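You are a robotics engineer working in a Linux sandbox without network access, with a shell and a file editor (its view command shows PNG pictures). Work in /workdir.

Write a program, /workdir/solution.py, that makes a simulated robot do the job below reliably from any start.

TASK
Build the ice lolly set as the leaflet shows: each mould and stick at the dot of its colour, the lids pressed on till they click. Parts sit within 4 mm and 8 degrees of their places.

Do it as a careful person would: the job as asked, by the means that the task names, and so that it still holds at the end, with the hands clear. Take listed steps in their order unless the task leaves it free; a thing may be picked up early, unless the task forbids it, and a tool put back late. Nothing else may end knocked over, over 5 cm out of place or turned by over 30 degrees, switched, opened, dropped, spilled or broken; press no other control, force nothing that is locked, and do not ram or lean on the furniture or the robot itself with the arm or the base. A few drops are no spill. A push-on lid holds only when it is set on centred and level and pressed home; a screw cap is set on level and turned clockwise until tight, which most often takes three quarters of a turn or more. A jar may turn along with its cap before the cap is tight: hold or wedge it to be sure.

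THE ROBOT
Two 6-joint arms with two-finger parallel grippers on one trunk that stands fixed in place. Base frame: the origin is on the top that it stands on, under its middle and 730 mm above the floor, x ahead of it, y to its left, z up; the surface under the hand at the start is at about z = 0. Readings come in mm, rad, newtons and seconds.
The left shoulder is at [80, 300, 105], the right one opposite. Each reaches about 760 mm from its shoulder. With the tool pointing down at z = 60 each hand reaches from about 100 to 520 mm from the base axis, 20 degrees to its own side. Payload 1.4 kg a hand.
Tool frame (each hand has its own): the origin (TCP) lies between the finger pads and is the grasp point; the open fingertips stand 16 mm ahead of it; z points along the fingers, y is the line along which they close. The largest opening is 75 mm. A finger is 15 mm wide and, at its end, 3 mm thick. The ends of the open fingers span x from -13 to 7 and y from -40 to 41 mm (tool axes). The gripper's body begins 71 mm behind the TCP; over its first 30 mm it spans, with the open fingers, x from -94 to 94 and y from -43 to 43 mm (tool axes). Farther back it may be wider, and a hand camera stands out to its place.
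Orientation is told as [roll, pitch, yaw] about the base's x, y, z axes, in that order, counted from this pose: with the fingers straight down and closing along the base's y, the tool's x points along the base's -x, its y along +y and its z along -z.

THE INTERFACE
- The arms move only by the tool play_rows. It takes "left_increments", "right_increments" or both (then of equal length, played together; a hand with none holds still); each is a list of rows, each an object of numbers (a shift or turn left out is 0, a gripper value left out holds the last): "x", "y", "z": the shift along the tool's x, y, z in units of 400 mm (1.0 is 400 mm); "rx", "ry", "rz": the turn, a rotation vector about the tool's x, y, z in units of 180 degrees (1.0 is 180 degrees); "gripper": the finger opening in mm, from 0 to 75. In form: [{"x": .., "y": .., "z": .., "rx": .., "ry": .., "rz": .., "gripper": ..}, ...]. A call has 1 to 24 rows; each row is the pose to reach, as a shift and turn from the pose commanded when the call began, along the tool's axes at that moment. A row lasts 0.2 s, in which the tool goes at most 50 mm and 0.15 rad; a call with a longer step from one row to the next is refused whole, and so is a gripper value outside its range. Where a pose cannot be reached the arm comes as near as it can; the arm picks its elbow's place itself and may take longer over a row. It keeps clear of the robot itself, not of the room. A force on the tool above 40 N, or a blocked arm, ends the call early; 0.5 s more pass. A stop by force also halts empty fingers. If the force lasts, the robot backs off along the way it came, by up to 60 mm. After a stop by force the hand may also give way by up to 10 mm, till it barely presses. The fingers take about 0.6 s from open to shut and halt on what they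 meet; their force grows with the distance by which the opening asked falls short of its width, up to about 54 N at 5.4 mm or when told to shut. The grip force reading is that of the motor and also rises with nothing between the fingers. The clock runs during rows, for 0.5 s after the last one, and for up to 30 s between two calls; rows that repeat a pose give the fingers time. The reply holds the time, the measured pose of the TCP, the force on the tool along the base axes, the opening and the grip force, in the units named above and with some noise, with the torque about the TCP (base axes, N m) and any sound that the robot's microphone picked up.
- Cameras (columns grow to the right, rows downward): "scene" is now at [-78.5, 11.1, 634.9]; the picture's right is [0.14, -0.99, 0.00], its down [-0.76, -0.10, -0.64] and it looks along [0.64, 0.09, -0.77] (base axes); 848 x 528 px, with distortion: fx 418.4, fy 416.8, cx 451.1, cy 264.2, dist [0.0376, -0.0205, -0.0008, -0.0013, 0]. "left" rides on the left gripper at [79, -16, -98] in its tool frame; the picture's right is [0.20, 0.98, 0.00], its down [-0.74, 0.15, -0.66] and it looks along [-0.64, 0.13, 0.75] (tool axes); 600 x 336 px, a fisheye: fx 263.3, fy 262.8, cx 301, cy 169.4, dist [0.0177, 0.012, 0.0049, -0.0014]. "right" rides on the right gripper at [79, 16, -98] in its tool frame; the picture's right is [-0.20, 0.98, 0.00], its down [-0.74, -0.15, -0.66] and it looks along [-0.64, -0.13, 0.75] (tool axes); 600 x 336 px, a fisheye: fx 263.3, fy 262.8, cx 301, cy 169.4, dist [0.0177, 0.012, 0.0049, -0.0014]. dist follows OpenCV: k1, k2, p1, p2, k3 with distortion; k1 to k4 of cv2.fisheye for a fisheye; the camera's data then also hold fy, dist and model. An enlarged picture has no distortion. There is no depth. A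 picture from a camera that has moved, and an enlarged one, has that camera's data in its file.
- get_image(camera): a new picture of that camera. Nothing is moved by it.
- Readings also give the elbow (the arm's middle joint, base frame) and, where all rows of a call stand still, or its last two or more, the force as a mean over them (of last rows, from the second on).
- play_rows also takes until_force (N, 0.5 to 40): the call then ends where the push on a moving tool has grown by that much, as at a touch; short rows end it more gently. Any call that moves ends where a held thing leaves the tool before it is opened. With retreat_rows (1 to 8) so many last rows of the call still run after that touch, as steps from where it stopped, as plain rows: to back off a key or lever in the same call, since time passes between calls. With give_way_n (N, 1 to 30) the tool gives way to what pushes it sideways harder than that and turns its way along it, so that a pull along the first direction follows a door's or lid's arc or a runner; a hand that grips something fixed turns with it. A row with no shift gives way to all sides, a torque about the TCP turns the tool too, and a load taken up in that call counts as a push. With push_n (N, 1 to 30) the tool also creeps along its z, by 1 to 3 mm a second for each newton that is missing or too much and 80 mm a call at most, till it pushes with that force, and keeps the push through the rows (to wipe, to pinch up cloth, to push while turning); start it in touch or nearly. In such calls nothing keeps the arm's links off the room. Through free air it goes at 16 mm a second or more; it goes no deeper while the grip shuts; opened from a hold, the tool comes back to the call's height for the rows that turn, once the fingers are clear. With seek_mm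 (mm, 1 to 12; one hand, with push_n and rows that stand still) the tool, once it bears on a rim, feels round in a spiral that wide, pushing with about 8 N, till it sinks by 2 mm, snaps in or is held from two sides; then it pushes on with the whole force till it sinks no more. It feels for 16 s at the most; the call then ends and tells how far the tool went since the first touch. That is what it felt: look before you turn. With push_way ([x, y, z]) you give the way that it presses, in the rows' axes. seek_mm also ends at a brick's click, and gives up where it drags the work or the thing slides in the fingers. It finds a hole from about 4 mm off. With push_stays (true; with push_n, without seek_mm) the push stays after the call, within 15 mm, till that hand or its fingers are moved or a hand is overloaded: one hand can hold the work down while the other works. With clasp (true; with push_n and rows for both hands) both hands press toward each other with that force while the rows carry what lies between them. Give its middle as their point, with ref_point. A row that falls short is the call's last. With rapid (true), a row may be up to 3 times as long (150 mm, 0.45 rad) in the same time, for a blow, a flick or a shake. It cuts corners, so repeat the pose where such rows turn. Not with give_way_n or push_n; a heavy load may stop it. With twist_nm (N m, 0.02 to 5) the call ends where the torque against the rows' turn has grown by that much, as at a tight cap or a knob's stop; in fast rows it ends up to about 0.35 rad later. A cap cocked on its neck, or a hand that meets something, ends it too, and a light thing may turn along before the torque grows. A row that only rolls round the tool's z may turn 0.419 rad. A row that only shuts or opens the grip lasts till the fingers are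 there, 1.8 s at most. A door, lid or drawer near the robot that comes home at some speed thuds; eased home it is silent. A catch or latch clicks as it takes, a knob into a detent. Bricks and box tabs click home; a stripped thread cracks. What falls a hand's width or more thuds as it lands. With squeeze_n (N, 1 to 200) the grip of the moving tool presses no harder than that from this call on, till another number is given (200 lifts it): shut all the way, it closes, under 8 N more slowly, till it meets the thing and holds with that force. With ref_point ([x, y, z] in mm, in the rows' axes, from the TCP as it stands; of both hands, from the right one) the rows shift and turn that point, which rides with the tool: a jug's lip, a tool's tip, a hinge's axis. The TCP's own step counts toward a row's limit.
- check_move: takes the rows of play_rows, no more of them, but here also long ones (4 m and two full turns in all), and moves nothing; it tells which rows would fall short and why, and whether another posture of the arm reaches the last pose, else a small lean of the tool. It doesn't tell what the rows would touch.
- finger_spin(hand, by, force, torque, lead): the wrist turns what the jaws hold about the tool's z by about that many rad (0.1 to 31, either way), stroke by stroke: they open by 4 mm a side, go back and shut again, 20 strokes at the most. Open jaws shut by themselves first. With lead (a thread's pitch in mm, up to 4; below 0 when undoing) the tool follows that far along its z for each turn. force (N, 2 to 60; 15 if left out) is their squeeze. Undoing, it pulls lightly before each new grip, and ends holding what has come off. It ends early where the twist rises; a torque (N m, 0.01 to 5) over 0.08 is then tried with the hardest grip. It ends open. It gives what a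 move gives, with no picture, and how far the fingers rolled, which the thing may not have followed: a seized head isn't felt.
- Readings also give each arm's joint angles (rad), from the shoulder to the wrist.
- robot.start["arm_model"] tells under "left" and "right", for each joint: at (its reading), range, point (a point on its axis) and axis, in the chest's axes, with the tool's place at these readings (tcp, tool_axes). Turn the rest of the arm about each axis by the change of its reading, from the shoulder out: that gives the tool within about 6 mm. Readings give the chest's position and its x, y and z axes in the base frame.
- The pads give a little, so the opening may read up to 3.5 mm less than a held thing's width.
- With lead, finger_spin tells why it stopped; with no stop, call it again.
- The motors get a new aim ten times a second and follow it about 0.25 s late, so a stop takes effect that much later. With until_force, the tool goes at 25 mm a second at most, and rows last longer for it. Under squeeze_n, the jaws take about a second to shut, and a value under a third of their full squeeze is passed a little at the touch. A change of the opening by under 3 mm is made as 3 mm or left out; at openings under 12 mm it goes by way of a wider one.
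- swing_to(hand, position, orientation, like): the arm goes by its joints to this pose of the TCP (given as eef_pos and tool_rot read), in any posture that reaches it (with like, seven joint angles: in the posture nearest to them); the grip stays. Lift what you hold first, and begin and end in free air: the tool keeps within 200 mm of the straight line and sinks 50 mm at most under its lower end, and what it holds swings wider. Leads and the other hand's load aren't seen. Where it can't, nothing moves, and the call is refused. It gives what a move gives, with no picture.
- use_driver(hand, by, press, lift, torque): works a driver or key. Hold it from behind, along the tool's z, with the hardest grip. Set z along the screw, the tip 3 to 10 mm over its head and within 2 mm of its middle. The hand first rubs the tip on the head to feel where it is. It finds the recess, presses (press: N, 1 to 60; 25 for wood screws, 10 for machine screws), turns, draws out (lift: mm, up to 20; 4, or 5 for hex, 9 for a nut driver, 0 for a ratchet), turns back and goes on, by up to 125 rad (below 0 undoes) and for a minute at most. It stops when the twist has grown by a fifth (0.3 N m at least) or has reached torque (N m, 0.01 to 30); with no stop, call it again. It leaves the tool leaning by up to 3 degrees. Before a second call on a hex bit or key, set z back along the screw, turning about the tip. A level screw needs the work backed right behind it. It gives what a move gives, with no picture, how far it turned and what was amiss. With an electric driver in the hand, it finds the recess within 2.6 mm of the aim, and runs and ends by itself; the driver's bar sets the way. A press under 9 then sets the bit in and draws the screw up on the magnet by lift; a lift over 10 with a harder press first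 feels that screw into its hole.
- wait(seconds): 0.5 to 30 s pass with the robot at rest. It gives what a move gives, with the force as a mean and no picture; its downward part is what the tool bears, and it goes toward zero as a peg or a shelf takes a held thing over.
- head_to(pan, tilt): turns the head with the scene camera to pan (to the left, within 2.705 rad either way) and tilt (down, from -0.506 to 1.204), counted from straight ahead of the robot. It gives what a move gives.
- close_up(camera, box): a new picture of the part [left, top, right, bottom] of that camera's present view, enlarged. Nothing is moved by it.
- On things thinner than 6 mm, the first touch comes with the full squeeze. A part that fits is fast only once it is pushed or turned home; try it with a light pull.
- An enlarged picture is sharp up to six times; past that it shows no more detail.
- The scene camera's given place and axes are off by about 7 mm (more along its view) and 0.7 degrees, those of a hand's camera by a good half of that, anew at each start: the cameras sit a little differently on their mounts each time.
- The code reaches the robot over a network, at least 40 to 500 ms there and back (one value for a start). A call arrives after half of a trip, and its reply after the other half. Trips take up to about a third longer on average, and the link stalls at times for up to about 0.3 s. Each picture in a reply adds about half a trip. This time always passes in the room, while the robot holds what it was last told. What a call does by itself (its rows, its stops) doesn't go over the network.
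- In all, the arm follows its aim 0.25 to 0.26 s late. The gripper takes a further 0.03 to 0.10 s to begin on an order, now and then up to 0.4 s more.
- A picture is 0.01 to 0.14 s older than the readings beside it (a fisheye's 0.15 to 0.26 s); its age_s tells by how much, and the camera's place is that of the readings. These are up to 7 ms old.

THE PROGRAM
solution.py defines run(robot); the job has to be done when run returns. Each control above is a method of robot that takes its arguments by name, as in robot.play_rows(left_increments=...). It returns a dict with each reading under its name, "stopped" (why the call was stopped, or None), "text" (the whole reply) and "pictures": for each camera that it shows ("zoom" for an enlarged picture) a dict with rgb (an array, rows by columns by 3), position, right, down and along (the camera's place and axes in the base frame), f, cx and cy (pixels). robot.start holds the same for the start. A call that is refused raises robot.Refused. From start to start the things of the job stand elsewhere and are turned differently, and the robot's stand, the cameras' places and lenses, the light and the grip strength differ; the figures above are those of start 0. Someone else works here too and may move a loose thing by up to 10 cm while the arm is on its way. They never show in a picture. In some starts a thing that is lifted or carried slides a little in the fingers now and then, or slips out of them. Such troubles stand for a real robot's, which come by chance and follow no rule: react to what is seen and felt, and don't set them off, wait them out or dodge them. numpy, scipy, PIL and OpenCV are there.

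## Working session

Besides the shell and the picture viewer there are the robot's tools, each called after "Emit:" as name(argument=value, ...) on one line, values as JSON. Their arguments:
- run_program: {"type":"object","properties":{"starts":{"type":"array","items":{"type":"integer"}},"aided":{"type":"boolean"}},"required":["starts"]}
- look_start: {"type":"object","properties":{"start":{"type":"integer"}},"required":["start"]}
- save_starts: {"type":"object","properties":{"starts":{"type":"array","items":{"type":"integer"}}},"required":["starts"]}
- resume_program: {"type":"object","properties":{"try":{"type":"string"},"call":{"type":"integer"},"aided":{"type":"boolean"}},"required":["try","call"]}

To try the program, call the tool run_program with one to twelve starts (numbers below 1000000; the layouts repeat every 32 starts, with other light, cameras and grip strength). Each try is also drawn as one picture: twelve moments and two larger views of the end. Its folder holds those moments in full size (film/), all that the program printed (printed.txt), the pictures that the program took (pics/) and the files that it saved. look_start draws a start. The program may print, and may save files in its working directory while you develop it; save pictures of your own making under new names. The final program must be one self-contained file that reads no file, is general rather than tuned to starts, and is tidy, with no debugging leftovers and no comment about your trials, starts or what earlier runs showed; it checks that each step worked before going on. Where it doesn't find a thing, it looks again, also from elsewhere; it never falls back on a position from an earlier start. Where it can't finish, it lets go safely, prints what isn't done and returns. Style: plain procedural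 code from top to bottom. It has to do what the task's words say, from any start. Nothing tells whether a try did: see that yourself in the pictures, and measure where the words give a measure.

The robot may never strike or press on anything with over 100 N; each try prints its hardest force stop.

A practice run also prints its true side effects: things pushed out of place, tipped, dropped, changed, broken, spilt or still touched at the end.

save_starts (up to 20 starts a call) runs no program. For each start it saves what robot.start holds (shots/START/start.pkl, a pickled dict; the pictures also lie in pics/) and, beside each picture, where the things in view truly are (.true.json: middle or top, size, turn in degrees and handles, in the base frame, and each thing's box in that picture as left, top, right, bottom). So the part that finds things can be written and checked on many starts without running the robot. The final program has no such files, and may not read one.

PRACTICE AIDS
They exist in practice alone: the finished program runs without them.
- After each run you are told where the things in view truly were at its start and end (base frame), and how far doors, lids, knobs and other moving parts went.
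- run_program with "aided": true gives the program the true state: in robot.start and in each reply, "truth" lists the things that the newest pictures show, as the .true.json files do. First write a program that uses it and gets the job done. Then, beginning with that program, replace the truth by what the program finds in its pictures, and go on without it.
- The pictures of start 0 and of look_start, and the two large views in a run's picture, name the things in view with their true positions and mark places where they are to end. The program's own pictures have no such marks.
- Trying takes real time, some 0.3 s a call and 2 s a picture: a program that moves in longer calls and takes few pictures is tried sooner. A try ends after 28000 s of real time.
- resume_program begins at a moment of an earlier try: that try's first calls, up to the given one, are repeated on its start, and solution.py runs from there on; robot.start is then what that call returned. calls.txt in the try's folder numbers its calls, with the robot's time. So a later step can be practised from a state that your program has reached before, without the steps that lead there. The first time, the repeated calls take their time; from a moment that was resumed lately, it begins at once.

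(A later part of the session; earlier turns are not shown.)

```bash
cd /workdir; for r in 059_start154 059_start149 067_start195 067_start214; do echo == $r; grep -E " cal |calibrated" runs/$r/log.txt; ls runs/$r/job_*.pkl | head -3; done
```

```text
== 059_start154
[27 25s 57r]   cal left 1 m 0.86 pred [ 9.2  4.9  8.4  1.7 -1.8 -0.8] after [-0. -0. -0.  0. -0. -0.]
[30 31s 61r]   cal left 2 m 0.64 pred [  4.8 -12.7  -7.6  -1.    0.6  -0.2] after [ 0.1 -0.1 -0.   0.   0.2  0. ]
[33 38s 65r]   cal left 3 m 0.86 pred [-1.2  1.  -2.6 -0.3  0.2 -0.2] after [-0.2  0.1 -0.4 -0.   0.1 -0.2]
[36 45s 69r]   cal left 4 m 0.74 pred [ 0.8  1.9  5.1  1.5 -0.4  0.2] after [ 0.1 -0.2  1.2  0.5  0.2 -0. ]
[39 51s 73r]   cal left 5 m 0.89 pred [-0.7 -1.2 -0.6  0.7  0.1  0. ] after [-0.4 -0.7 -0.1  0.5  0.  -0. ]
[42 55s 77r]   cal left 6 m 0.90 pred [-0.9 -1.4 -1.1 -0.3  0.4 -0.1] after [-0.4 -0.7 -0.3 -0.1  0.3 -0.1]
[45 59s 80r]   cal left 7 m 0.83 pred [0.1 1.2 1.2 0.3 0.2 0.2] after [-0.1  0.4  0.4  0.2  0.2  0.2]
[48 62s 83r]   cal left 8 m 0.90 pred [ 1.2 -0.3 -0.4 -0.1  0.3 -0. ] after [ 0.8 -0.1 -0.3 -0.1  0.2 -0. ]
[49 66s 85r] calibrated left zero [ 0.6 -0.5  0.2 -2.  -1.6 -1.8] mount [-0.1  3.2  1.8 -0.4  0.   0.1] stand [-1.2 -5.2 -0.1  0.3  0.4  0.5]
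[56 73s 93r]   cal right 1 m 0.84 pred [ 14.6  10.6 -10.   -2.2  -3.    1.6] after [-0.   0.1  0.  -0.1 -0.1  0. ]
[59 79s 97r]   cal right 2 m 0.56 pred [13.4 -9.8 -2.1 -1.8 -2.6  0.1] after [ 0.2 -0.2  0.7 -0.2 -1.5  0. ]
[62 82s 101r]   cal right 3 m 0.69 pred [-34.7  -7.    7.2   0.   -0.   -0.1] after [-16.9  -0.3   0.1   0.1   0.2   0.1]
[65 89s 105r]   cal right 4 m 0.82 pred [-1.3  9.1  1.8  1.3 -0.8  0.5] after [-0.4  0.2 -0.1  0.4 -0.1  0.6]
[68 93s 109r]   cal right 5 m 0.88 pred [ -6.2 -14.7   1.2   1.1  -0.1   0.1] after [-0.  -0.8  1.7  0.9 -0.1  0.1]
[71 98s 112r]   cal right 6 m 0.83 pred [-2.6 -0.7 -3.9 -0.7  0.1 -0. ] after [-1.1  0.  -0.9 -0.3  0.2 -0. ]
[74 101s 115r]   cal right 7 m 0.83 pred [ 2.2  0.5 -5.2 -0.3 -0.4  0.2] after [ 0.4  0.4 -1.9 -0.  -0.4  0.1]
[77 107s 119r]   cal right 8 m 0.87 pred [-3.5  3.2  0.9 -0.1 -0.7 -0.3] after [-0.6  1.8  0.3 -0.1 -0.2 -0.2]
[78 113s 121r] calibrated right zero [-0.1  0.1 -0.3  3.8  0.4  1.1] mount [-0.   1.1 10.5  0.   0.1  0. ] stand [-1.6 17.5 -0.1  0.4 -0.1  0.6]
runs/059_start154/job_1036.pkl
runs/059_start154/job_114.pkl
runs/059_start154/job_145.pkl
== 059_start149
[34 32s 71r]   cal left 1 m 0.78 pred [  8.1 -12.2   2.8  -1.5  -2.2   4.6] after [ 0. -0. -0.  0. -0.  0.]
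[37 38s 76r]   cal left 2 m 0.62 pred [-6.1 -4.9 -2.  -0.2  0.8  0.2] after [-0.1 -0.2  0.2  0.1  0.1  0. ]
[40 43s 79r]   cal left 3 m 0.69 pred [ 3.9  3.7  5.   0.8 -0.9 -0.1] after [ 0.9  1.1 -0.2  0.1 -0.1 -0.3]
[43 46s 82r]   cal left 4 m 0.81 pred [-1.5  1.1  2.   0.1  0.2  0.2] after [-0.5  0.3  1.1  0.1  0.3  0.1]
[46 53s 87r]   cal left 5 m 0.65 pred [-1.6 -3.3 -2.1  0.5 -0.1 -0.3] after [-0.3 -1.  -0.4  0.3  0.1 -0.2]
[49 56s 89r]   cal left 6 m 0.76 pred [-0.6  0.6  0.2  0.3  0.2 -0.2] after [-0.3  0.3  0.   0.2  0.2 -0.1]
[52 60s 93r]   cal left 7 m 0.86 pred [-0.4  1.1  1.8 -0.2  0.2  0.3] after [-0.2  0.3  1.  -0.2  0.2  0.2]
[55 65s 96r]   cal left 8 m 0.88 pred [-0.2 -2.  -0.7  0.6  0.  -0. ] after [-0.2 -0.8 -0.3  0.5 -0.  -0.1]
[56 70s 98r] calibrated left zero [ 0.5  0.1 -0.6  0.7 -2.   4.7] mount [-1.3 -0.1 -2.2  0.  -0.2 -0.3] stand [-2.4 -3.5 -0.1  0.5  0.2  0. ]
[63 76s 106r]   cal left 1 m 0.72 pred [ 5.6  0.4  0.2 -0.   0.4  0.4] after [ 0. -0.  0.  0.  0.  0.]
[66 81s 109r]   cal left 2 m 0.71 pred [-6.5  7.3 -0.2  3.8 -0.9  0.3] after [-0.2 -0.2  0.   1.8 -0.2  0. ]
[69 88s 115r]   cal left 3 m 0.82 pred [-2.8  6.9  3.1  0.5 -1.7  0.2] after [-0.1  0.2  0.3  0.1 -0.  -0.1]
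[72 93s 120r]   cal left 4 m 0.71 pred [-2.9 -0.2 -1.   0.3  0.5 -0.4] after [-0.4  0.1 -0.3  0.3  0.6 -0.2]
[75 96s 122r]   cal left 5 m 0.78 pred [ 0.5  0.1  1.2  0.1 -0.1 -0.2] after [ 0.2 -0.   0.5  0.1  0.  -0.2]
[78 102s 126r]   cal left 6 m 0.78 pred [ 0.5 -1.1 -2.7  0.8  0.7 -0.1] after [ 0.2 -0.2 -1.3  0.5  0.4 -0.1]
[81 106s 130r]   cal left 7 m 0.77 pred [ 1.1  1.1  1.3 -0.2 -0.2 -0.2] after [ 0.5  0.6  0.3 -0.1 -0.1 -0.1]
[84 111s 133r]   cal left 8 m 0.81 pred [-0.6 -1.1 -0.6  0.2  0.6 -0.3] after [-0.4 -0.6 -0.2  0.1  0.5 -0.2]
[85 116s 135r] calibrated left zero [ 0.2 -0.2 -0.3  0.5 -2.1  4.8] mount [-2.3  0.3 -1.2  0.2 -0.2 -0.2] stand [ 0.2 -1.4  0.2  0.7  0.2  0.5]
[92 123s 143r]   cal right 1 m 0.76 pred [ 17.7 -12.3   7.5  -2.1   1.6  -4.8] after [ 0.  -0.  -0.   0.   0.1 -0. ]
[95 127s 146r]   cal right 2 m 0.69 pred [-21.1 -33.5   0.1  -0.4  -0.8  -1.1] after [-1.3 -0.4  1.2 -0.4 -0.6 -0.3]
[99 136s 151r]   cal right 3 m 0.86 pred [13.6 -9.2  2.7 -2.2  0.5  1.2] after [ 0.2 -0.   0.2  0.   0.1  0.5]
[109 153s 163r]   cal right 4 m 0.57 pred [-16.9  11.9   3.8   3.5   2.4  -1.4] after [-13.2   3.2  -0.5   2.2   1.2  -0.3]
[118 168s 172r]   cal right 5 m 0.64 pred [ 8.2  9.9 -1.2 -0.7 -0.1  1.2] after [ 1.2  0.1  0.1 -0.2 -0.3  1.3]
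[125 181s 181r]   cal right 6 m 0.80 pred [18.3 -4.4 -7.2 -2.1  0.7  0.2] after [ 5.8 -0.9 -0.9 -0.7  0.5  0.1]
[128 185s 184r]   cal right 7 m 0.73 pred [-3.   4.7  1.2  0.   0.1  0.9] after [-0.4  1.6  0.1  0.   0.1  0.6]
[131 189s 188r]   cal right 8 m 0.74 pred [ 0.   1.2  1.3 -0.3 -0.   0.3] after [ 0.   0.7  0.9 -0.1 -0.   0.2]
[132 194s 189r] calibrated right zero [-0.3 -0.6  0.5 -0.   2.1 -4.8] mount [ 0.   0.9 -9.2 -0.5 -0.7 -0.4] stand [11.6 -3.  -0.3  0.  -0.1  0.2]
runs/059_start149/job_134.pkl
runs/059_start149/job_174.pkl
runs/059_start149/job_204.pkl
== 067_start195
[25 31s 57r]   cal left 1 m 0.86 pred [-0.2 21.1 -1.2  2.2  2.7 -1.1] after [ 0.   0.1  0.  -0.1  0.1 -0. ]
[28 37s 62r]   cal left 2 m 0.60 pred [-24.3  -6.7   4.5  -2.9   4.3   1.5] after [-0.1 -0.4  0.5 -0.3  0.3  0.1]
[37 53s 72r]   cal left 3 m 0.68 pred [-10.9   5.8   2.6   0.5   0.    0.4] after [-0.6  0.3 -0.3  0.4 -0.3  0.2]
[44 66s 82r]   cal left 4 m 0.79 pred [16.7  0.9 -6.3  2.9 -1.5 -0.4] after [ 1.6  0.3 -5.   2.2 -1.  -0.2]
[50 78s 90r]   cal left 5 m 0.67 pred [26.  -6.5 -5.3 -1.9  0.3 -0.9] after [ 9.6  0.  -2.2 -0.  -0.2 -0.5]
[56 89s 97r]   cal left 6 m 0.69 pred [ -3.5 -12.5   3.3  -3.   -0.5  -1.7] after [-1.2 -1.   2.2 -1.2 -1.  -1.1]
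[59 97s 101r]   cal left 7 m 0.84 pred [-7.   7.  -4.   0.8 -0.2  0.2] after [-0.7  2.8 -1.3  0.6  0.   0.1]
[62 102s 106r]   cal left 8 m 0.75 pred [ 8.4 -6.9 -0.4  1.1 -0.8 -0.4] after [ 2.6 -2.1  0.   0.8 -0.2 -0.1]
[63 106s 108r] calibrated left zero [-0.4  1.3 -3.4  3.4  2.9 -1. ] mount [-0.1 -5.8  6.5 -0.8 -0.5 -0.3] stand [ 6.6 13.  -0.2  0.6  0.   0.1]
[70 114s 115r]   cal right 1 m 0.88 pred [10.2 21.1  3.5  0.9 -0.7  1.1] after [ 0.   0.   0.  -0.1 -0.   0. ]
[73 120s 120r]   cal right 2 m 0.82 pred [ 5.5 -4.8 -3.9 -2.2 -1.6  0.6] after [ 0.1 -0.1  0.2 -0.1 -0.4  0.3]
[76 125s 122r]   cal right 3 m 0.77 pred [-16.2   2.1   5.8   0.   -0.1   0. ] after [-1.6  0.   0.4  0.1  0.2  0.1]
[79 132s 127r]   cal right 4 m 0.86 pred [-1.3 10.7  0.7  1.4 -1.2 -0.3] after [-0.5  0.3 -0.4  0.3 -0.4 -0. ]
[83 140s 131r]   cal right 5 m 0.71 pred [-4.   4.7  0.5  0.7 -0.4 -0.1] after [-0.1  1.3 -0.1  0.5 -0.2 -0. ]
[87 150s 136r]   cal right 6 m 0.99 pred [-1.6 -2.   1.1  0.4  0.2  0.1] after [-0.5 -0.4  0.5  0.3  0.2  0.1]
[90 156s 141r]   cal right 7 m 0.77 pred [-0.  -1.1 -1.9 -0.   0.   0.3] after [-0.1 -0.5 -0.6  0.1  0.1  0.2]
[93 160s 143r]   cal right 8 m 0.87 pred [ 1.1  0.5 -1.9 -0.1 -0.4 -0.1] after [ 0.3  0.3 -0.7 -0.1 -0.3 -0.1]
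[94 164s 145r] calibrated right zero [-1.1 -0.8  0.3  0.5 -0.3  1.4] mount [-3.   1.5  3.8 -0.2  0.2  0.3] stand [-1.  12.   0.2  0.3 -0.2  1. ]
runs/067_start195/job_130.pkl
runs/067_start195/job_159.pkl
runs/067_start195/job_193.pkl
== 067_start214
[27 37s 59r]   cal left 1 m 0.84 pred [-12.6   5.9   0.    1.9   0.9   0.1] after [-0.  -0.  -0.   0.1 -0.  -0. ]
[30 42s 64r]   cal left 2 m 0.66 pred [ 4.   6.2  6.2  0.7 -0.8  0.1] after [ 0.1  0.2  0.4  0.1  0.2 -0.2]
[33 49s 70r]   cal left 3 m 0.70 pred [ 6.  -4.6  3.6  0.7  0.5  0.4] after [ 0.1 -0.2  0.3  0.4  0.1  0.1]
[37 58s 77r]   cal left 4 m 0.71 pred [ 0.3 -0.4  0.9  0.6 -0.2 -0.1] after [ 0.  -0.2  0.1  0.3 -0.  -0. ]
[40 63s 81r]   cal left 5 m 0.78 pred [ 1.1 -2.7 -3.5  0.3 -0.2 -0.4] after [ 0.5 -0.5 -0.7  0.1  0.  -0.3]
[43 69s 85r]   cal left 6 m 0.72 pred [-0.5  0.6  1.2  0.2 -0.  -0. ] after [-0.3  0.2  0.6  0.1  0.  -0. ]
[46 74s 88r]   cal left 7 m 0.96 pred [ 0.7 -0.2 -1.3  0.6 -0.  -0. ] after [ 0.6  0.1 -0.6  0.5 -0.  -0. ]
[49 80s 92r]   cal left 8 m 0.85 pred [-0.9 -0.1 -0.4  0.4  0.   0.2] after [-0.5  0.  -0.1  0.3  0.1  0.1]
[50 86s 94r] calibrated left zero [ 0.2 -0.1 -0.2 -0.   0.9 -0.8] mount [ 5.   1.9  6.  -0.2  0.2  0. ] stand [-2.9 -6.5  0.2  0.7  0.1  0.1]
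[57 96s 102r]   cal right 1 m 0.85 pred [-16.6 -16.3   4.6  -0.7   2.3   2.9] after [ 0. -0. -0.  0.  0.  0.]
[61 106s 109r]   cal right 2 m 0.79 pred [-5.9  0.3  5.3  1.4  0.1  0.1] after [-0.1 -0.1  0.1  0.5 -0.2  0.1]
[65 115s 114r]   cal right 3 m 0.90 pred [ 1.1  1.9 -1.7  0.4  0.2 -0.1] after [ 0.1  0.1 -0.2  0.1  0.1 -0. ]
[68 123s 118r]   cal right 4 m 0.85 pred [10.5  4.3  6.2  0.4 -1.   0.7] after [ 4.   1.2  4.6  0.3 -1.3  0.4]
[71 130s 122r]   cal right 5 m 0.81 pred [ 0.3  0.5 -0.9 -0.1 -0.4 -0.5] after [ 0.   0.2 -0.1 -0.1 -0.2 -0.4]
[74 137s 127r]   cal right 6 m 0.65 pred [ 0.7 -4.3 -0.2  1.1 -0.1 -0. ] after [ 0.2 -1.9  0.   0.7 -0.1 -0. ]
[77 144s 132r]   cal right 7 m 0.87 pred [-1.   0.6 -0.9  0.  -0.1 -0. ] after [-0.8  0.3 -0.5  0.  -0.1  0. ]
[80 151s 135r]   cal right 8 m 0.77 pred [-0.5 -0.8  0.4  0.3 -0.1 -0. ] after [-0.3 -0.4  0.3  0.3 -0.1 -0. ]
[82 159s 139r] calibrated right zero [ 0.3 -0.3  0.2 -1.5  3.1  3.4] mount [-2.4 -0.1 -0.   0.1 -0.  -0. ] stand [ 0.6 -3.1  0.   0.3 -0.4 -1. ]
runs/067_start214/job_121.pkl
runs/067_start214/job_151.pkl
runs/067_start214/job_185.pkl
```

```bash
cd /workdir; cat src/p3*.py; sed -n 1,75p runs/067_start195/calls.txt | cut -c1-80 | awk 'NR>15' | head -70
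```

```text
# ---------------------------------------------------------------- the arms

SIDE = {"left": 1, "right": -1}
FINGERS_DOWN = spin(Y, np.pi)
# Joints here: shoulder yaw, shoulder pitch, elbow, wrist pitch, wrist swing, wrist roll.
JOINT_AXES = np.array([Z, Y, Y, Y, X, Z])
JOINT_PLACES = [pose((60, 0, 105)), pose((20, 0, 0)), pose((0, 0, 264), -Y * np.pi / 2),
                pose((245, 0, 60), -Y * np.pi / 2), pose((0, 0, -74)), pose()]
TOOL_PLACE = pose((-44, 0, -166.3), Y * np.pi)
JOINT_LOW = np.array([-2.0, -1.2, 0.45, -1.535, -1.4, -2.059])
JOINT_HIGH = np.array([2.0, 2.059, 2.7, 1.535, 1.4, 2.059])
STIFFNESS = np.array([80, 80, 80, 10, 10, 10.0])                  # N m a rad
PLAY = np.array([0.14, 0.03, 0.02, 0.04, 0.08, 0.05]) * DEG       # how far a link trails its motor
SAG = np.array([0, 0.05, 0.05, 0.35, 0.5, 0]) * DEG               # its bend for each N m of weight
FRICTION = np.array([0.25, 0.2, 0.15, 0.44, 0.5, 0.36]) * DEG     # how far a motor trails its command,
DRAG = np.array([0, 0.072, 0.068, 0.1, 0.1, 0]) * DEG             # and how much farther for each N m of weight
GUARDED = np.array([(-47, 0, -48, 85), (87, 0, -111, 38), (0, 0, 0, 25.0)])     # balls round the hand
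LINK_MASSES = [(1, 1.2, (0, 0, 132)), (2, 1.0, (130, 0, 55)), (3, 0.45, (20, 0, -60)), (4, 0.4, (0, 0, -20)),
               (5, 0.6, (0, 0, -80))]


def link_poses(q, hand):
    """The poses of the six links and of the tool; q may hold many postures."""
    T, links = pose(Y * 300 * SIDE[hand]), []
    for k in range(6):
        T = T @ JOINT_PLACES[k] @ spin(JOINT_AXES[k], q[..., k])
        links.append(T)
    return np.stack(links + [T @ TOOL_PLACE], -3)


def tool_pose(q, hand):
    return link_poses(q, hand)[..., 6, :, :]


def joints_for(T, hand):
    """The joint angles that put the tool at T; out of reach, the elbow's lies beyond its range."""
    wrist = T @ inv(TOOL_PLACE)
    place = wrist[..., :3, 3] - JOINT_PLACES[0][:3, 3] - Y * 300 * SIDE[hand]
    yaw = heading(place)
    M = spin(Z, -yaw) @ wrist
    pitch = np.arctan2(M[..., 0, 2], M[..., 2, 2])
    out, up = norm(place[..., :2], axis=-1) - 20 + 74 * np.sin(pitch), place[..., 2] + 74 * np.cos(pitch)
    forearm = np.hypot(245, 60)
    cosine = (out ** 2 + up ** 2 - 264 ** 2 - forearm ** 2) / (2 * 264 * forearm)
    bend = np.arccos(np.clip(cosine, -1, 1))
    shoulder = np.arctan2(out, up) - np.arctan2(forearm * np.sin(bend), 264 + forearm * np.cos(bend))
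    elbow = bend + np.arctan2(60, 245) - np.maximum(cosine - 1, 0)
    return np.stack([yaw, shoulder, elbow, (pitch - shoulder - elbow) % (2 * np.pi) - np.pi,
                     np.arcsin(np.clip(-M[..., 1, 2], -1, 1)), np.arctan2(M[..., 1, 0], M[..., 1, 1])], -1)


def joint_room(q):
    """How far the joints are from their nearest end."""
    return np.minimum(q - JOINT_LOW, JOINT_HIGH - q).min(-1)


def body_room(q):
    """How far the hand is from where the robot halts it, short of its own shoulder and upper arm, or the wrist from
    the shoulder's upright axis, beyond which the arm turns over."""
    links = link_poses(q, "left")
    gaps = [(inv(links[..., 0, :, :]) @ links[..., 5, :, :])[..., 0, 3] - 10]
    for k, low, high, radius in ((0, -105, -26, 66), (1, 0, 264, 30)):
        balls = placed(inv(links[..., k, :, :]) @ links[..., 6, :, :], GUARDED)
        balls[..., 2] -= np.clip(balls[..., 2], low, high)
        gaps.append((norm(balls[..., :3], axis=-1) - balls[..., 3] - radius).min(-1))
    return np.min(gaps, 0)


def room_at(q):
    """How far the arm can go on from this posture, in rad."""
    return np.minimum(joint_room(q), body_room(q) / 150)


def joint_torques(links, point, force):
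    """The torques (N m) that a force at a point gives about the six joints."""
    axes = np.einsum("jab,jb->ja", links[:6, :3, :3], JOINT_AXES)
    return (np.cross(point - links[:6, :3, 3], force) * axes).sum(1) / 1000


def weight_torques(q, hand):
    links = link_poses(q, hand)
    return sum(joint_torques(links, carry(links[k], at), -9.81 * mass * Z) * (np.arange(6) <= k)
               for k, mass, at in LINK_MASSES)


def sag_at(q, hand):
    return SAG * weight_torques(q, hand)


def link_angles(arm, T):
    """The angles at which the links truly stand when the tool is at T."""
    return joints_for(inv(arm.fix) @ T, arm.hand)


def motor_angles(arm, angles):
    """The readings at which the links stand at these angles, apart from the joints' play."""
    return angles - arm.zero - sag_at(angles, arm.hand)


def note_tool(arm, read):
    """Takes in a reading of the tool's pose, and works out where the arm truly is."""
    q = joints_for(read, arm.hand)
    arm.trail = np.clip(arm.trail - (q - arm.q), -PLAY, PLAY)
    arm.q = q
    arm.angles = q + arm.zero + arm.trail + sag_at(q, arm.hand)
    arm.T = arm.fix @ tool_pose(arm.angles, arm.hand)
    if arm.held is not None:
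        arm.held.T = arm.T @ arm.grasp


def read_tool(reply, hand):
    roll, pitch, yaw = reply[hand + "_tool_rot"]
    return pose(reply[hand + "_eef_pos"], Z * yaw) @ spin(Y, pitch) @ spin(X, roll) @ FINGERS_DOWN


def camera_pose(picture):
    u, _, v = np.linalg.svd(np.array([picture["right"], picture["down"], picture["along"]]).T)
    out = pose(picture["position"])
    out[:3, :3] = u @ v
    return out


def new_arm(start, hand):
    read = read_tool(start, hand)
    q, mount = joints_for(read, hand), inv(read) @ camera_pose(start["pictures"][hand])
    return Record(hand=hand, q=q, angles=q, command=q, T=read, opening=start[hand + "_opening"], zero=np.zeros(6),
                  trail=np.zeros(6), bias=np.zeros(6), stand=np.eye(4), fix=np.eye(4), told_mount=mount, mount=mount,
                  doubt=30, astray=False, held=None, grasp=None, width=0)


def leaning(place, yaw, tilt):
    """The tool at a place, its fingers leaning by tilt toward the heading yaw, the camera behind."""
    return pose(place, Z * yaw) @ spin(Y, -tilt) @ FINGERS_DOWN


def finger_shape(side):
    """A wedge whose pad lies at y = 0. Its sections: z, how far back it reaches along x, its thickness."""
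    sections = [(-70, -96, 26), (-50, -96, 24), (-40, -66, 19), (-26, -46, 13), (-12, -31, 7), (-3, -22, 5),
                (5, -14, 4), (11, -8, 3.5), (16, -3, 3)]
    boxes = [(low[0], high[0], 7 - (low[1] + high[1]) / 2, low[2], 3.5 + (low[1] + high[1]) / 4, side * low[2] / 2)
             for low, high in zip(sections, sections[1:])]
    rings = [square(z, 9 - back, thick + 1, ((7 + back) / 2, side * thick / 2)) for z, back, thick in sections]
    return shape(boxes, [loft(rings)])


for _side in (1, -1):
    SHAPES["finger", _side] = finger_shape(_side)
    SHAPES["palm", _side] = shape([(-89, -63, 102, 86, -44, 0), (-109, -85, 24, 32, -82, 0), (-200, -88, 60, 60, -43, 0),
                                   (-126, -110, 100, 16, 30, -10 * _side), (-127, -95, 31, 31, 87, -17 * _side)])
SHAPES["wrist"] = shape([(-106, -40, 130, 64, 34, 0), (-45, 35, 76, 85)])
SHAPES["forearm"] = shape([(20, 100, 300, 80, 120, 0)])
SHAPES["upper arm"] = shape([(0, 300, 66, 86)])


def hand_parts(arm, tool, opening):
    fingers = [thing(("finger", side), T=tool @ slide(Y, side * opening / 2)) for side in (1, -1)]
    return fingers + [thing(("palm", SIDE[arm.hand]), T=tool)]


def arm_parts(arm, links, opening):
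    """The arm's parts as things, from the fingers up; links may hold many postures."""
    limbs = [thing(kind, T=links[..., k, :, :]) for k, kind in ((3, "wrist"), (2, "forearm"), (1, "upper arm"))]
    return hand_parts(arm, links[..., 6, :, :], opening) + limbs


def parts_now(arm):
    return arm_parts(arm, arm.fix @ link_poses(arm.angles, arm.hand), arm.opening)


16 18.5 s close_up
17 20.3 s close_up
18 21.0 s close_up
19 21.9 s close_up
20 23.4 s close_up
21 25.1 s play_rows
22 25.3 s get_image
23 29.4 s play_rows
24 30.7 s wait
25 31.0 s get_image
26 36.1 s play_rows
27 37.3 s wait
28 37.5 s get_image
29 40.5 s play_rows
30 41.8 s wait
31 42.0 s get_image
32 45.9 s play_rows
33 47.1 s wait
34 47.3 s get_image
35 52.1 s play_rows
36 53.4 s wait
37 53.7 s get_image
38 56.0 s play_rows
39 57.2 s wait
40 57.4 s get_image
41 63.3 s play_rows
42 65.2 s play_rows
43 66.5 s wait
44 66.7 s get_image
45 72.5 s play_rows
46 73.8 s wait
47 74.0 s get_image
48 77.1 s play_rows
49 78.4 s wait
50 78.6 s get_image
51 82.2 s play_rows
52 83.5 s wait
53 83.7 s get_image
54 88.1 s play_rows
55 89.4 s wait
56 89.6 s get_image
57 95.4 s play_rows
58 96.6 s wait
59 96.9 s get_image
60 100.6 s play_rows
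61 101.8 s wait
62 102.1 s get_image
63 106.2 s play_rows
64 106.5 s get_image
65 106.9 s close_up
66 108.7 s play_rows
67 109.0 s get_image
68 113.0 s play_rows
69 114.2 s wait
70 114.5 s get_image
71 119.2 s play_rows
72 120.5 s wait
73 120.7 s get_image
74 123.6 s play_rows
75 124.8 s wait
```

```bash
cd /workdir; cat src/p8*.py
```

```text
# ---------------------------------------------------------------- handling parts

def stand_of(job):
    return [job.base] + [item for item in job.parts if item.seat is not None]


def slip_of(arm, share=1.0):
    """How the held part may have moved: mostly along the pads, and turning between them. A thin one lies flat on them."""
    tilt = (0.15 if arm.width < 11 else 1.5 * share) * DEG
    return freedom([arm.held], arm.T, (3 * share, 0.8 * share, 3 * share, tilt, 5 * share * DEG, tilt))


def look(job, arm, points, targets, freedoms, rough=()):
    """Fits the targets to close views from the hand and from the head, and puts the hand's pose right."""
    views = [close_view(job, camera, points) for camera in (arm.hand, "scene")]
    riders = [views[0]] + ([] if arm.held is None else [arm.held])
    doubt = spread(1 + norm(arm.T[:2, 3] - job.base.T[:2, 3]) / 120, 1.2, 0.3, 0.3)
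    cameras = [freedom(riders, arm.T, doubt), freedom(views[1:], arm.T, spread(0.5, 0.5, 0.02, 0.02))]
    fit(views, targets, freedoms + cameras, everything(job), rough=rough)
    T = views[0].T @ inv(arm.mount)
    arm.fix, arm.T = T @ inv(arm.T) @ arm.fix, T
    if arm.held is not None:
        arm.grasp = inv(T) @ arm.held.T
    return views


def plain_to_see(item):
    return item.match > 0.55 and item.support > 0.45 * item.seen and item.seen > 0.8 * item.shape.radius


def around(item, margin):
    return corners_of(item) + margin * unit(corners_of(item) - middle_of(item))


def try_poses(job, views, item, poses, play):
    """While the item does not fit the views well, fits it from each of these poses, and keeps the best."""
    best = item.support, item.match, item.seen, item.T
    for (reaches, rough), T in product([((), ()), ((3, 2, 2, 1.2), ()), ((3, 2, 2, 1.2), (9, 6, 4))], poses):
        if best[1] < 0.78:
            item.T = T
            fit(views, [item], [play()], everything(job), reaches + (0.7, 0.4, 0.3), rough)
            best = max(best, (item.support, item.match, item.seen, item.T), key=lambda trial: trial[0])
    item.support, item.match, item.seen, item.T = best


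def see_held(job, arm, *others):
    """Finds how the part lies in the fingers, also where it has slid or lies in one of the other ways."""
    item, expected = arm.held, arm.grasp
    views = look(job, arm, around(item, 12), [item], [slip_of(arm)])
    slips = [(0, 0, turn) for turn in (0, 18, -18, 45, -45)] + [(8, 0, 0), (-8, 0, 0), (0, 8, 0), (0, -8, 0)]
    grasps = [*others] + [pose((x, 0, z), Y * turn * DEG) @ expected for x, z, turn in slips]
    try_poses(job, views, item, arm.T @ grasps, lambda: slip_of(arm, 3))
    arm.grasp = inv(arm.T) @ item.T if plain_to_see(item) else expected
    item.T = arm.T @ arm.grasp
    return views


def take_hold(job, arm, item, grip):
    """Shuts the fingers on the item, which comes into line with them, and checks that they hold it."""
    set_fingers(job, arm, 0, 45)
    if not max(grip.width - 5, 1) < arm.opening < grip.opening - SPARE + 3:
        set_fingers(job, arm, grip.opening)
        raise Stuck(f"the fingers missed the {item.colour} {item.kind}")
    off = offset(arm.T, item.T @ grip.coming @ inv(arm.T)) * (1, 0, 1, 0, 1, 0)
    arm.held, arm.width, arm.grasp, item.sunk = item, grip.width, pose(off[:3], off[3:]) @ inv(grip.tool), -1


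def present_grip(arm):
    return np.rec.array([(inv(arm.grasp), arm.width, inv(arm.grasp), arm.width + SPARE, 0)], GRIP)


def let_go(job, arm):
    set_fingers(job, arm, arm.width + 9)
    arm.held = None


def come_to(job, arm, item, tool, opening):
    """Takes the hand to just over a pose in the item's axes, after a close look at the item."""
    expected = item.T
    travel(job, arm, link_angles(arm, above(arm, item.T @ tool, STANDOFF)), opening)
    settle(job, arm, above(arm, item.T @ tool, STANDOFF - 8), 3, 2)
    loose = 0.1 if in_holder(item) else 1
    views = look(job, arm, around(item, 12), [item], [play_of(item, 4, 0.5, 2 * loose, 4 * loose)], (5,))
    try_poses(job, views, item, [expected], lambda: play_of(item, 12, 3, 10 * loose, 12 * loose))
    check_side(views, item, everything(job))
    if not plain_to_see(item):
        forget(job, item)
        if job.failures % 2:
            survey(job, arm.hand)
        raise Stuck(f"the {item.colour} {item.kind} is not where it was")
    if not alike_poses(item.kind, item.T, expected, 9, 12 * DEG):
        raise Stuck(f"the {item.colour} {item.kind} has moved")
    settle(job, arm, above(arm, item.T @ tool, 24), 1.5, 3)


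def leave(job, arm, item, T):
    """Takes the hand off the item, and sees whether it lies at T."""
    reach(job, arm, above(arm, arm.T, STANDOFF))
    item.T, item.shifts = T, item.shifts + 1
    put_at_rest(job, item)
    look(job, arm, around(item, 25), [item], [play_of(item, 4, 0.5, 2, 4)])
    if not plain_to_see(item):
        forget(job, item)


def drag(job, arm, item, touch, shift):
    come_to(job, arm, item, touch, 0)
    T = item.T @ touch
    settle(job, arm, raised(T, 5), 1.2, 3)
    reach(job, arm, raised(T, -2), 3)
    press(job, arm, 3)
    reach(job, arm, arm.T, force=3)
    reach(job, arm, shift @ T, 4, force=3)
    leave(job, arm, item, shift @ item.T)


def foot_shows(view, item):
    uv = pixels(view, carry(item.T, np.outer(range(6, 20), Z)))
    return (likeness(colours_at(view, uv[None]), item.colour, pale=True) * in_picture(view, uv)).mean() > 0.5


def pick(job, arm, item, grip):
    come_to(job, arm, item, grip.coming, grip.opening)
    lying, lift, may_jam = item.T, lift_for(job, item) + 4, in_holder(item)
    if norm(settle(job, arm, lying @ grip.coming, 1.1, 4)) > 5:
        raise Stuck(f"something is in the way of the {item.colour} {item.kind}")
    take_hold(job, arm, item, grip)
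    T = pose(np.clip((lying - arm.T @ arm.grasp)[:3, 3], -2, 2)) @ arm.T
    reach(job, arm, above(arm, T, max(lift, STANDOFF), lift), 7)
    check_hold(arm)
    views = see_held(job, arm, inv(grip.coming) @ grip.tool @ arm.grasp)
    if may_jam and item.match < 0.85 and not any(foot_shows(view, item) for view in views):
        settle(job, arm, T, 1.5, 2)
        let_go(job, arm)
        leave(job, arm, item, lying)
        raise Stuck(f"the {item.colour} stick jams in its holder and lifts the tray")


def hand_over(job, plan):
    """The other hand takes the part, which is held up for it."""
    item, giver, taker, grip = plan.item, plan.arm, other_arm(job, plan.arm), plan.second
    travel(job, giver, link_angles(giver, plan.meeting @ inv(giver.grasp)))
    see_held(job, giver)
    travel(job, taker, link_angles(taker, item.T @ grip.tool @ slide(Z, -STANDOFF)), grip.opening)
    look(job, taker, around(item, 12), [item], [play_of(item, 2, 2, 2, 2)], (4,))
    giver.grasp = inv(giver.T) @ item.T
    check_hold(giver)
    if not plain_to_see(item):
        raise Stuck(f"the {taker.hand} camera does not make out the {item.colour} {item.kind}")
    settle(job, taker, item.T @ grip.tool @ slide(Z, -22), 1.5, 3)
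    if norm(settle(job, taker, item.T @ grip.tool, 0.8, 3)) > 4:
        raise Stuck("the hands are in each other's way")
    take_hold(job, taker, item, grip)
    let_go(job, giver)
    reach(job, giver, giver.T @ slide(Z, -STANDOFF))
    check_hold(taker)
    park(job, giver)
    see_held(job, taker)


def find_stand(job):
    """Finds the base anew, with all that stands on it; says whether it has moved."""
    stand, before = stand_of(job), job.base.T
    for item in stand[1:]:     # what leant under a push comes upright again
        drawn = nearest_pose(item, drawn_pose(job, item.kind, item.seat))
        if not alike_poses(item.kind, item.T, drawn, 2.2, 1.3 * DEG):
            item.T = drawn
    T = base_by_dots(job, wide_view(job, "scene"))
    if T is not None and gap_between(T, before)[0] > 4:
        for item in stand:
            item.T = T @ inv(before) @ item.T
    view = close_view(job, "scene", around(job.base, 25))
    dots = dots_on(job.base, job.dots)
    marks = dots + [job.base] + seated(job, "deck")
    fit([view], marks, [freedom(stand + dots, job.base.T, spread(8, 0.01, 0.002, 3))], everything(job),
        (4, 3, 2, 1.2, 0.7, 0.4, 0.3))
    if sum(plain_to_see(mark) * (1 if mark.kind == "dot" else 3) for mark in marks) < 3:
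        raise Stuck("the stand is not to be seen")
    return norm(corners_of(job.base) - carry(before, job.base.shape.corners), axis=1).max() > 2


def aim(job, arm, x, afresh):
    """Looks at the held part together with its seat and all that stands near. Gives the tool's pose for the part to be home.

    From close by the part hides its seat, which is then taken to be much where it was seen before.
    """
    item, hosts = arm.held, hosts_of(job, arm.held.kind, x)
    marks = [mark for kind in KINDS for mark in seated(job, kind) if abs(mark.seat - x) < 45 or "deck" in (kind, item.kind)]
    for mark in marks if afresh else ():
        if mark.kind != "deck":
            mark.T = nearest_pose(mark, seat_pose(job, mark.kind, mark.seat))
    sway = np.array([1.3, 0.7, 0.2, 0.7 * DEG, 1 * DEG, 0.8 * DEG]) * (1 if afresh else 0.35)
    freedoms = [slip_of(arm, 0.5 if afresh else 0.15), freedom(stand_of(job), job.base.T, spread(1, 0.02, 0.01, 0.3))]
    freedoms += [freedom([mark], mark.T @ pose(mark.shape.middle), sway) for mark in marks]
    mouth = carry(drawn_pose(job, item.kind, x), square(KINDS[item.kind].depth - 12, 70, 70))
    expected = arm.grasp
    views = look(job, arm, np.vstack([around(item, 6), mouth]), [item, job.base] + marks, freedoms)
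    try_poses(job, views, item, [arm.T @ expected], lambda: slip_of(arm, 0.5))
    arm.grasp = inv(arm.T) @ item.T
    if afresh and any(host.match < 0.35 and host.seen > host.shape.radius for host in hosts):
        raise Stuck(f"the seat of the {item.colour} {item.kind} is not as it was")
    unmoved = item.match > 0.45 and alike_poses(item.kind, arm.grasp, expected, 1.5, 2 * DEG)
    if not unmoved and not plain_to_see(item):
        see_held(job, arm)
        if not plain_to_see(item):
            raise Stuck(f"the {item.colour} {item.kind} does not show in the fingers")
    return nearest_pose(item, seat_pose(job, item.kind, x)) @ inv(arm.grasp)


def press(job, arm, force):
    """Pushes straight down with about this force, and eases off again."""
    bent = np.clip(arm.q + yielding(arm, arm.angles, force), JOINT_LOW, JOINT_HIGH)
    play(job, arm, list(between(arm, [arm.command, bent], 7)[1:]))
    play(job, arm, list(between(arm, [arm.command, arm.q], 15)[1:]))


def height_over(arm, home):
    """How far the held part still has to go down."""
    return (arm.T @ arm.grasp - home @ arm.grasp)[2, 3]


def press_on(job, arm, home):
    """Presses the lid harder and harder till it clicks. On the mould's rim it is only rubbed round, to find the mouth."""
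    clicks, rim = job.clicks, 4 if job.failures else 3.2
    reach(job, arm, raised(home, -1), 3)
    if height_over(arm, home) > rim:
        rounds = [pose(point) @ home for diameter in (5, 9) for point in circle(1, diameter, count=12)]
        drive(job, arm, link_angles(arm, np.array(rounds)))
        reach(job, arm, raised(home, -1), 3)
    for force in (8, 22, 31):
        if job.clicks == clicks and (force < 10 or height_over(arm, home) < rim):
            press(job, arm, force)
    return job.clicks > clicks


def slide_in(job, arm, home, depth):
    """Lowers the part in stages, with a light push wherever it sticks; says whether it can be let go.

    What binds deep in its seat is left to slide home, as pulling it out would lift what it sits in.
    """
    for height in [depth - 4] * (arm.held.kind == "stick") + [*range(depth - 14, 3, -13), 0]:
        settle(job, arm, raised(home, height - 1.5), 1.2, 2)
        if arm.held.kind == "stick" and height + 3 < height_over(arm, home) < depth - 11:
            reach(job, arm, raised(home, height_over(arm, home)))
            return True
        for force in (4, 8, 13):
            if height_over(arm, home) > (height + 3 if height else 1) and (force < 10 or height_over(arm, home) < depth - 3):
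                press(job, arm, force)
        if height_over(arm, home) > height + 3:
            return height_over(arm, home) < 0.4 * depth
    return True


def insert(job, arm, sight, goal, depth):
    """Lines the part up by sight over its goal and lowers it in, this deep. Where it sticks, it is lifted for a new try."""
    for _ in range(3):
        home = sight(job, arm, goal, afresh=True)
        settle(job, arm, raised(home, depth + 14), 2, 2)
        for _ in range(3):
            settle(job, arm, raised(home, depth + 5), 1.2, 3)
            before, home = home, sight(job, arm, goal, afresh=False)
            if norm((home @ arm.grasp - before @ arm.grasp)[:3, 3] * (1, 1, 0.5)) < 1.8:
                break
        settle(job, arm, raised(home, depth + 2), 0.6 if depth < 30 else 0.9, 7)
        if press_on(job, arm, home) if arm.held.kind == "lid" else slide_in(job, arm, home, depth):
            return let_go(job, arm)
        reach(job, arm, raised(home, depth + 20), 7)
    raise Stuck(f"the {arm.held.colour} {arm.held.kind} does not go in")


def in_place(job, item, x):
    T = drawn_pose(job, item.kind, x)
    level = abs(middle_of(item)[2] - carry(T, item.shape.middle)[2]) < min(2 + job.failures / 2, 3.5)
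    return plain_to_see(item) and level and alike_poses(item.kind, item.T, T, 4.5, (12 if item.kind == "filler" else 6) * DEG)


def place(job, arm, x):
    item = arm.held
    for _ in range(3):
        costs, goals = seat_costs(job, arm, item, x, present_grip(arm), -2)
        if not np.isfinite(costs[0]):
            raise Stuck(f"the {item.colour} {item.kind} lies badly in the fingers")
        travel(job, arm, link_angles(arm, raised(goals[0] @ inv(arm.grasp), KINDS[item.kind].depth + 20)))
        if not find_stand(job):
            break
    insert(job, arm, aim, x, KINDS[item.kind].depth)
    item.seat = x
    reach(job, arm, above(arm, arm.T, STANDOFF))
    item.T = nearest_pose(item, seat_pose(job, item.kind, x))
    marks = [item] + (hosts_of(job, item.kind, x) or [job.base])
    views = look(job, arm, around(item, 25), marks, [play_of(item, 2, 2, 3, 3)])
    if item.kind != "lid" and not in_place(job, item, x):
        item.seat = None
        try_poses(job, views, item, [raised(item.T, height) for height in (0, 8)], lambda: play_of(item, 8, 8, 10, 10))
        if not plain_to_see(item):
            forget(job, item)
        raise Stuck(f"the {item.colour} {item.kind} is not in its place")


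def free_spot(job, arm, x):
    """A pose in which the held part can be let go on the table, and from which it is easy to bring to its seat."""
    item, kind, count = arm.held, KINDS[arm.held.kind], 2500
    things, held_at = obstacles(job, item), item.T
    for ways, drop in ((kind.steady, 0), (kind.steady, 6), ([0], 0), (kind.steady, 15), (range(len(kind.rests)), 30)):
        rests = np.array([resting(item.kind, None, kind.rests[k] @ same, 0, np.zeros(3)).T for k in ways for same in kind.same])
        poses = spin(Z, job.random.uniform(-np.pi, np.pi, count)) @ rests[job.random.integers(len(rests), size=count)]
        poses[:, :2, 3] += job.random.uniform((130, -450), (520, 450), (count, 2))
        free = clearance(balls_of(thing(item.kind, T=poses)), [other for other in things if other.kind != "table"], 70)
        poses, free = raised(poses[free > 15], drop), free[free > 15]
        costs = awkwardness(arm, poses @ inv(arm.grasp), np.full(len(poses), arm.width + 9), 8, things) - free / 30
        trials = []
        for k in best_few(costs + (poses[:, 2, 2] < 0.9), 12):
            item.T = raised(poses[k], -drop)
            trials.append((costs[k] + min(plan_for(job, item, x, False).cost, 7), k))
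        item.T = held_at
        if trials:
            return poses[min(trials)[1]]
    raise Stuck(f"there is no room to put the {item.colour} {item.kind} down")


def aim_at_holder(job, arm, place, afresh):
    """Looks at the held stick and the tray. Gives the tool's pose for the stick to stand at this place in the tray's axes."""
    item, tray = arm.held, stick_trays(job)[0]
    marks = [tray] + list(filter(in_holder, job.parts))
    look(job, arm, np.vstack([around(item, 6), carry(tray.T @ place, square(0, 120, 60))]), [item] + marks,
         [slip_of(arm, 1 if afresh else 0.5), freedom(marks, tray.T @ place, spread(2, 0.01, 0.002, 1))])
    if item.match < 0.55 or tray.match < 0.5:
        raise Stuck(f"the {item.colour} stick does not show over its holder")
    return tray.T @ place @ inv(arm.grasp)


def put_in_holder(job, arm, T):
    """Stands the held stick in the holder at T."""
    item, tray = arm.held, stick_trays(job)[0]
    place = inv(tray.T) @ T
    travel(job, arm, link_angles(arm, raised(T @ inv(arm.grasp), HOLDER + 20)))
    insert(job, arm, aim_at_holder, place, HOLDER)
    leave(job, arm, item, tray.T @ place)


def put_down(job, arm):
    """Sets the held part on a free spot of the table, or a stick in a holder if it can."""
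    item, x = arm.held, seat_for(job, arm.held)
    plan = plan_by_holder(job, item, x, arm, present_grip(arm))
    if plan.cost < np.inf and job.failures < 7:
        return put_in_holder(job, arm, plan.holder)
    T = free_spot(job, arm, x)
    travel(job, arm, link_angles(arm, above(arm, T @ inv(arm.grasp), STANDOFF)))
    settle(job, arm, raised(T @ inv(arm.grasp), 6), 1.5, 3)
    settle(job, arm, raised(T @ inv(arm.grasp), -2), 1, 3)
    let_go(job, arm)
    leave(job, arm, item, T)


# ---------------------------------------------------------------- the job

AHEAD, ASIDE = (0, 0.9), [(0.7, 0.95), (-0.7, 0.95), (0, 1.2)]      # the head's pan and tilt


def empty_seats(job):
    """The seats that are still empty in the first unfinished step, each as kind, colour and place along the base."""
    row = list(zip(job.dots, SEATS))[::-1]
    steps = {"frame": [("blue", x) for x in SOCKETS], "deck": [("blue", 0)], "mould": row,
             "lid": [("white", x) for _, x in row], "stick": row, "filler": [("pink", FILLER_SEAT)]}
    for kind, seats in steps.items():
        empty = [(kind, colour, x) for colour, x in seats if not seated(job, kind, x)]
        if empty:
            return empty
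    return []


def seat_for(job, item):
    return next(x for _, colour, x in empty_seats(job) if colour == item.colour)


def back_off(job, arm):
    """Where the hand is close to something, takes it up or back, whichever leaves it more room."""
    things = obstacles(job, arm.held) + parts_now(other_arm(job, arm))
    poses = [arm.T, above(arm, arm.T, 35), arm.T @ pose(-Z * 35)]
    gaps = clearance(arm_balls(arm, link_angles(arm, np.array(poses)), arm.opening, arm.held is not None), things)
    if gaps[0] < 8:
        reach(job, arm, poses[1] if gaps[1] > min(gaps[2], 4) else poses[2])


def clear_hands(job):
    """After a step that failed: backs the hands off and parks the empty ones. Gives the arm that holds a part, if any."""
    take_in(job, job.robot.wait(seconds=1))
    for arm in sorted(job.arms.values(), key=lambda arm: arm.held is not None):
        if lost_hold(arm):
            forget(job, arm.held)
            arm.held = None
        back_off(job, arm)
        if arm.held is None:
            park(job, arm)
    return next((arm for arm in job.arms.values() if arm.held is not None), None)


def go_on_with(job, arm):
    """Tries again to seat the held part, first as it is and then with the other hand. Failing that, puts it down."""
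    item, x = arm.held, seat_for(job, arm.held)
    see_held(job, arm)
    if job.failures < 3 and np.isfinite(seat_costs(job, arm, item, x, present_grip(arm), -2)[0][0]):
        return place(job, arm, x)
    plan = cheapest(plan_passing(job, item, x, arm, present_grip(arm)))
    if job.failures > 4 or plan.cost == np.inf:
        return put_down(job, arm)
    hand_over(job, plan)
    place(job, other_arm(job, arm), x)


def all_found(job):
    return not any(missing(job, colour) for colour in WANTED)


def look_round(job, ways):
    """Looks for the parts that are not known with the head, ahead first and then these other ways."""
    survey(job, "scene")
    if ways and not all_found(job):
        for pan, tilt in ways:
            if not all_found(job):
                turn_head(job, pan, tilt)
                survey(job, "scene")
        turn_head(job, *AHEAD)
        wide_view(job, "scene")


def look_from_above(job, colour, kind):
    """Looks for a part with the hands' cameras, over the stand and over each patch of the table."""
    for spot in [middle_of(job.base)[:2]] + [(x, side * y) for y in (170, 420) for x in (240, 460) for side in (1, -1)]:
        arm = job.arms["left" if spot[1] > 0 else "right"]
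        for angles in viewpoints(job, arm, square(20, 200, 200, spot), 2):
            if kind in missing(job, colour):
                travel(job, arm, angles)
                take_in(job, job.robot.wait(seconds=0.5))
                survey(job, arm.hand)
        park(job, arm)


def find_in_seats(job):
    """A part that is missing may have dropped into its seat. A lid there has yet to be pressed on."""
    for kind, colour, x in empty_seats(job):
        if kind in missing(job, colour):
            item = thing(kind, colour, seat_pose(job, kind, x))
            view = close_view(job, "scene", around(item, 25))
            fit([view], [item], [play_of(item, 2, 2, 3, 3)], everything(job))
            if plain_to_see(item):
                job.parts.append(item)


def take_stock(job):
    """Makes sure that the loose parts lie where they are thought to, and looks for those that don't."""
    forget_the_gone(job)
    if not all_found(job):
        park_both(job)
        find_stand(job)
        find_in_seats(job)
        look_round(job, ASIDE if job.failures else [])
    find_stick_tray(job)
    for kind, colour, x in empty_seats(job):
        if job.failures > 1 and kind in missing(job, colour):
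            look_from_above(job, colour, kind)
        for item in loose_parts(job):
            if (item.kind, item.colour) == (kind, colour) and kind != "lid" and in_place(job, item, x):
                item.seat = x


def turn_head(job, pan, tilt):
    take_in(job, job.robot.head_to(pan=pan, tilt=tilt))


def prepare(job):
    """Finds the base, the room and the parts, and calibrates both arms."""
    turn_head(job, *AHEAD)
    for arm in job.arms.values():
        play(job, arm, [PARKED])
    for pan, tilt in [AHEAD] + ASIDE:
        turn_head(job, pan, tilt)
        if find_base(job):
            break
    else:
        raise Stuck("the base is not to be seen")
    turn_head(job, *AHEAD)
    view = wide_view(job, "scene")
    find_room(job, view)
    look_round(job, ASIDE)
    find_trays(job, view)
    for arm in job.arms.values():
        for _ in range(3):
            seen, moved = calibrate(job, arm), find_stand(job)
            if seen and not moved:
                break
        else:
            raise Stuck(f"the {arm.hand} camera does not make out the base")


def fill_a_seat(job):
    plan = choose(job, empty_seats(job))
    arm = plan.arm
    park(job, other_arm(job, arm))
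    if hasattr(plan, "shift"):
        return drag(job, arm, plan.item, plan.touch, plan.shift)
    pick(job, arm, plan.item, plan.grip)
    if plan.meeting is not None:
        hand_over(job, plan)
        arm = other_arm(job, arm)
    if plan.x is None:
        put_down(job, arm)
    else:
        place(job, arm, plan.x)


def build(job):
    for _ in range(70):
        try:
            holder = clear_hands(job) if job.failures else None
            if holder is not None:
                go_on_with(job, holder)
            else:
                take_stock(job)
                if not empty_seats(job):
                    return
                fill_a_seat(job)
            job.failures = 0
        except (Stuck, job.robot.Refused) as why:
            job.failures += 1
            if job.failures > 7:
                raise
            print("Trying again:", why)


def finish(job):
    """Takes the hands clear, and tells what is not done."""
    if job.base is not None:
        for _ in range(3):
            try:
                holder = clear_hands(job)
                if holder is not None:
                    put_down(job, holder)
                    park(job, holder)
                break
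            except (Stuck, job.robot.Refused) as why:
                print("The hands are not yet clear:", why)
    left = [f"{item.colour} {item.kind}" for item in loose_parts(job)]
    left += [f"{colour} {kind} (not found)" for colour in WANTED for kind in missing(job, colour)]
    print("Not in place: " + ", ".join(left) if left else "The set is built.")


def run(robot):
    job = Record(robot=robot, arms={hand: new_arm(robot.start, hand) for hand in SIDE}, white={}, lenses={},
                 scene_mount=np.eye(4), room=[thing("table", T=UPRIGHT), thing("trunk", T=UPRIGHT)], fixtures=[],
                 parts=[], base=None, dots=None, clicks=0, failures=0, random=np.random.default_rng(0))
    try:
        prepare(job)
        build(job)
    except (Stuck, robot.Refused) as why:
        print("Giving up:", why)
    finish(job)
```

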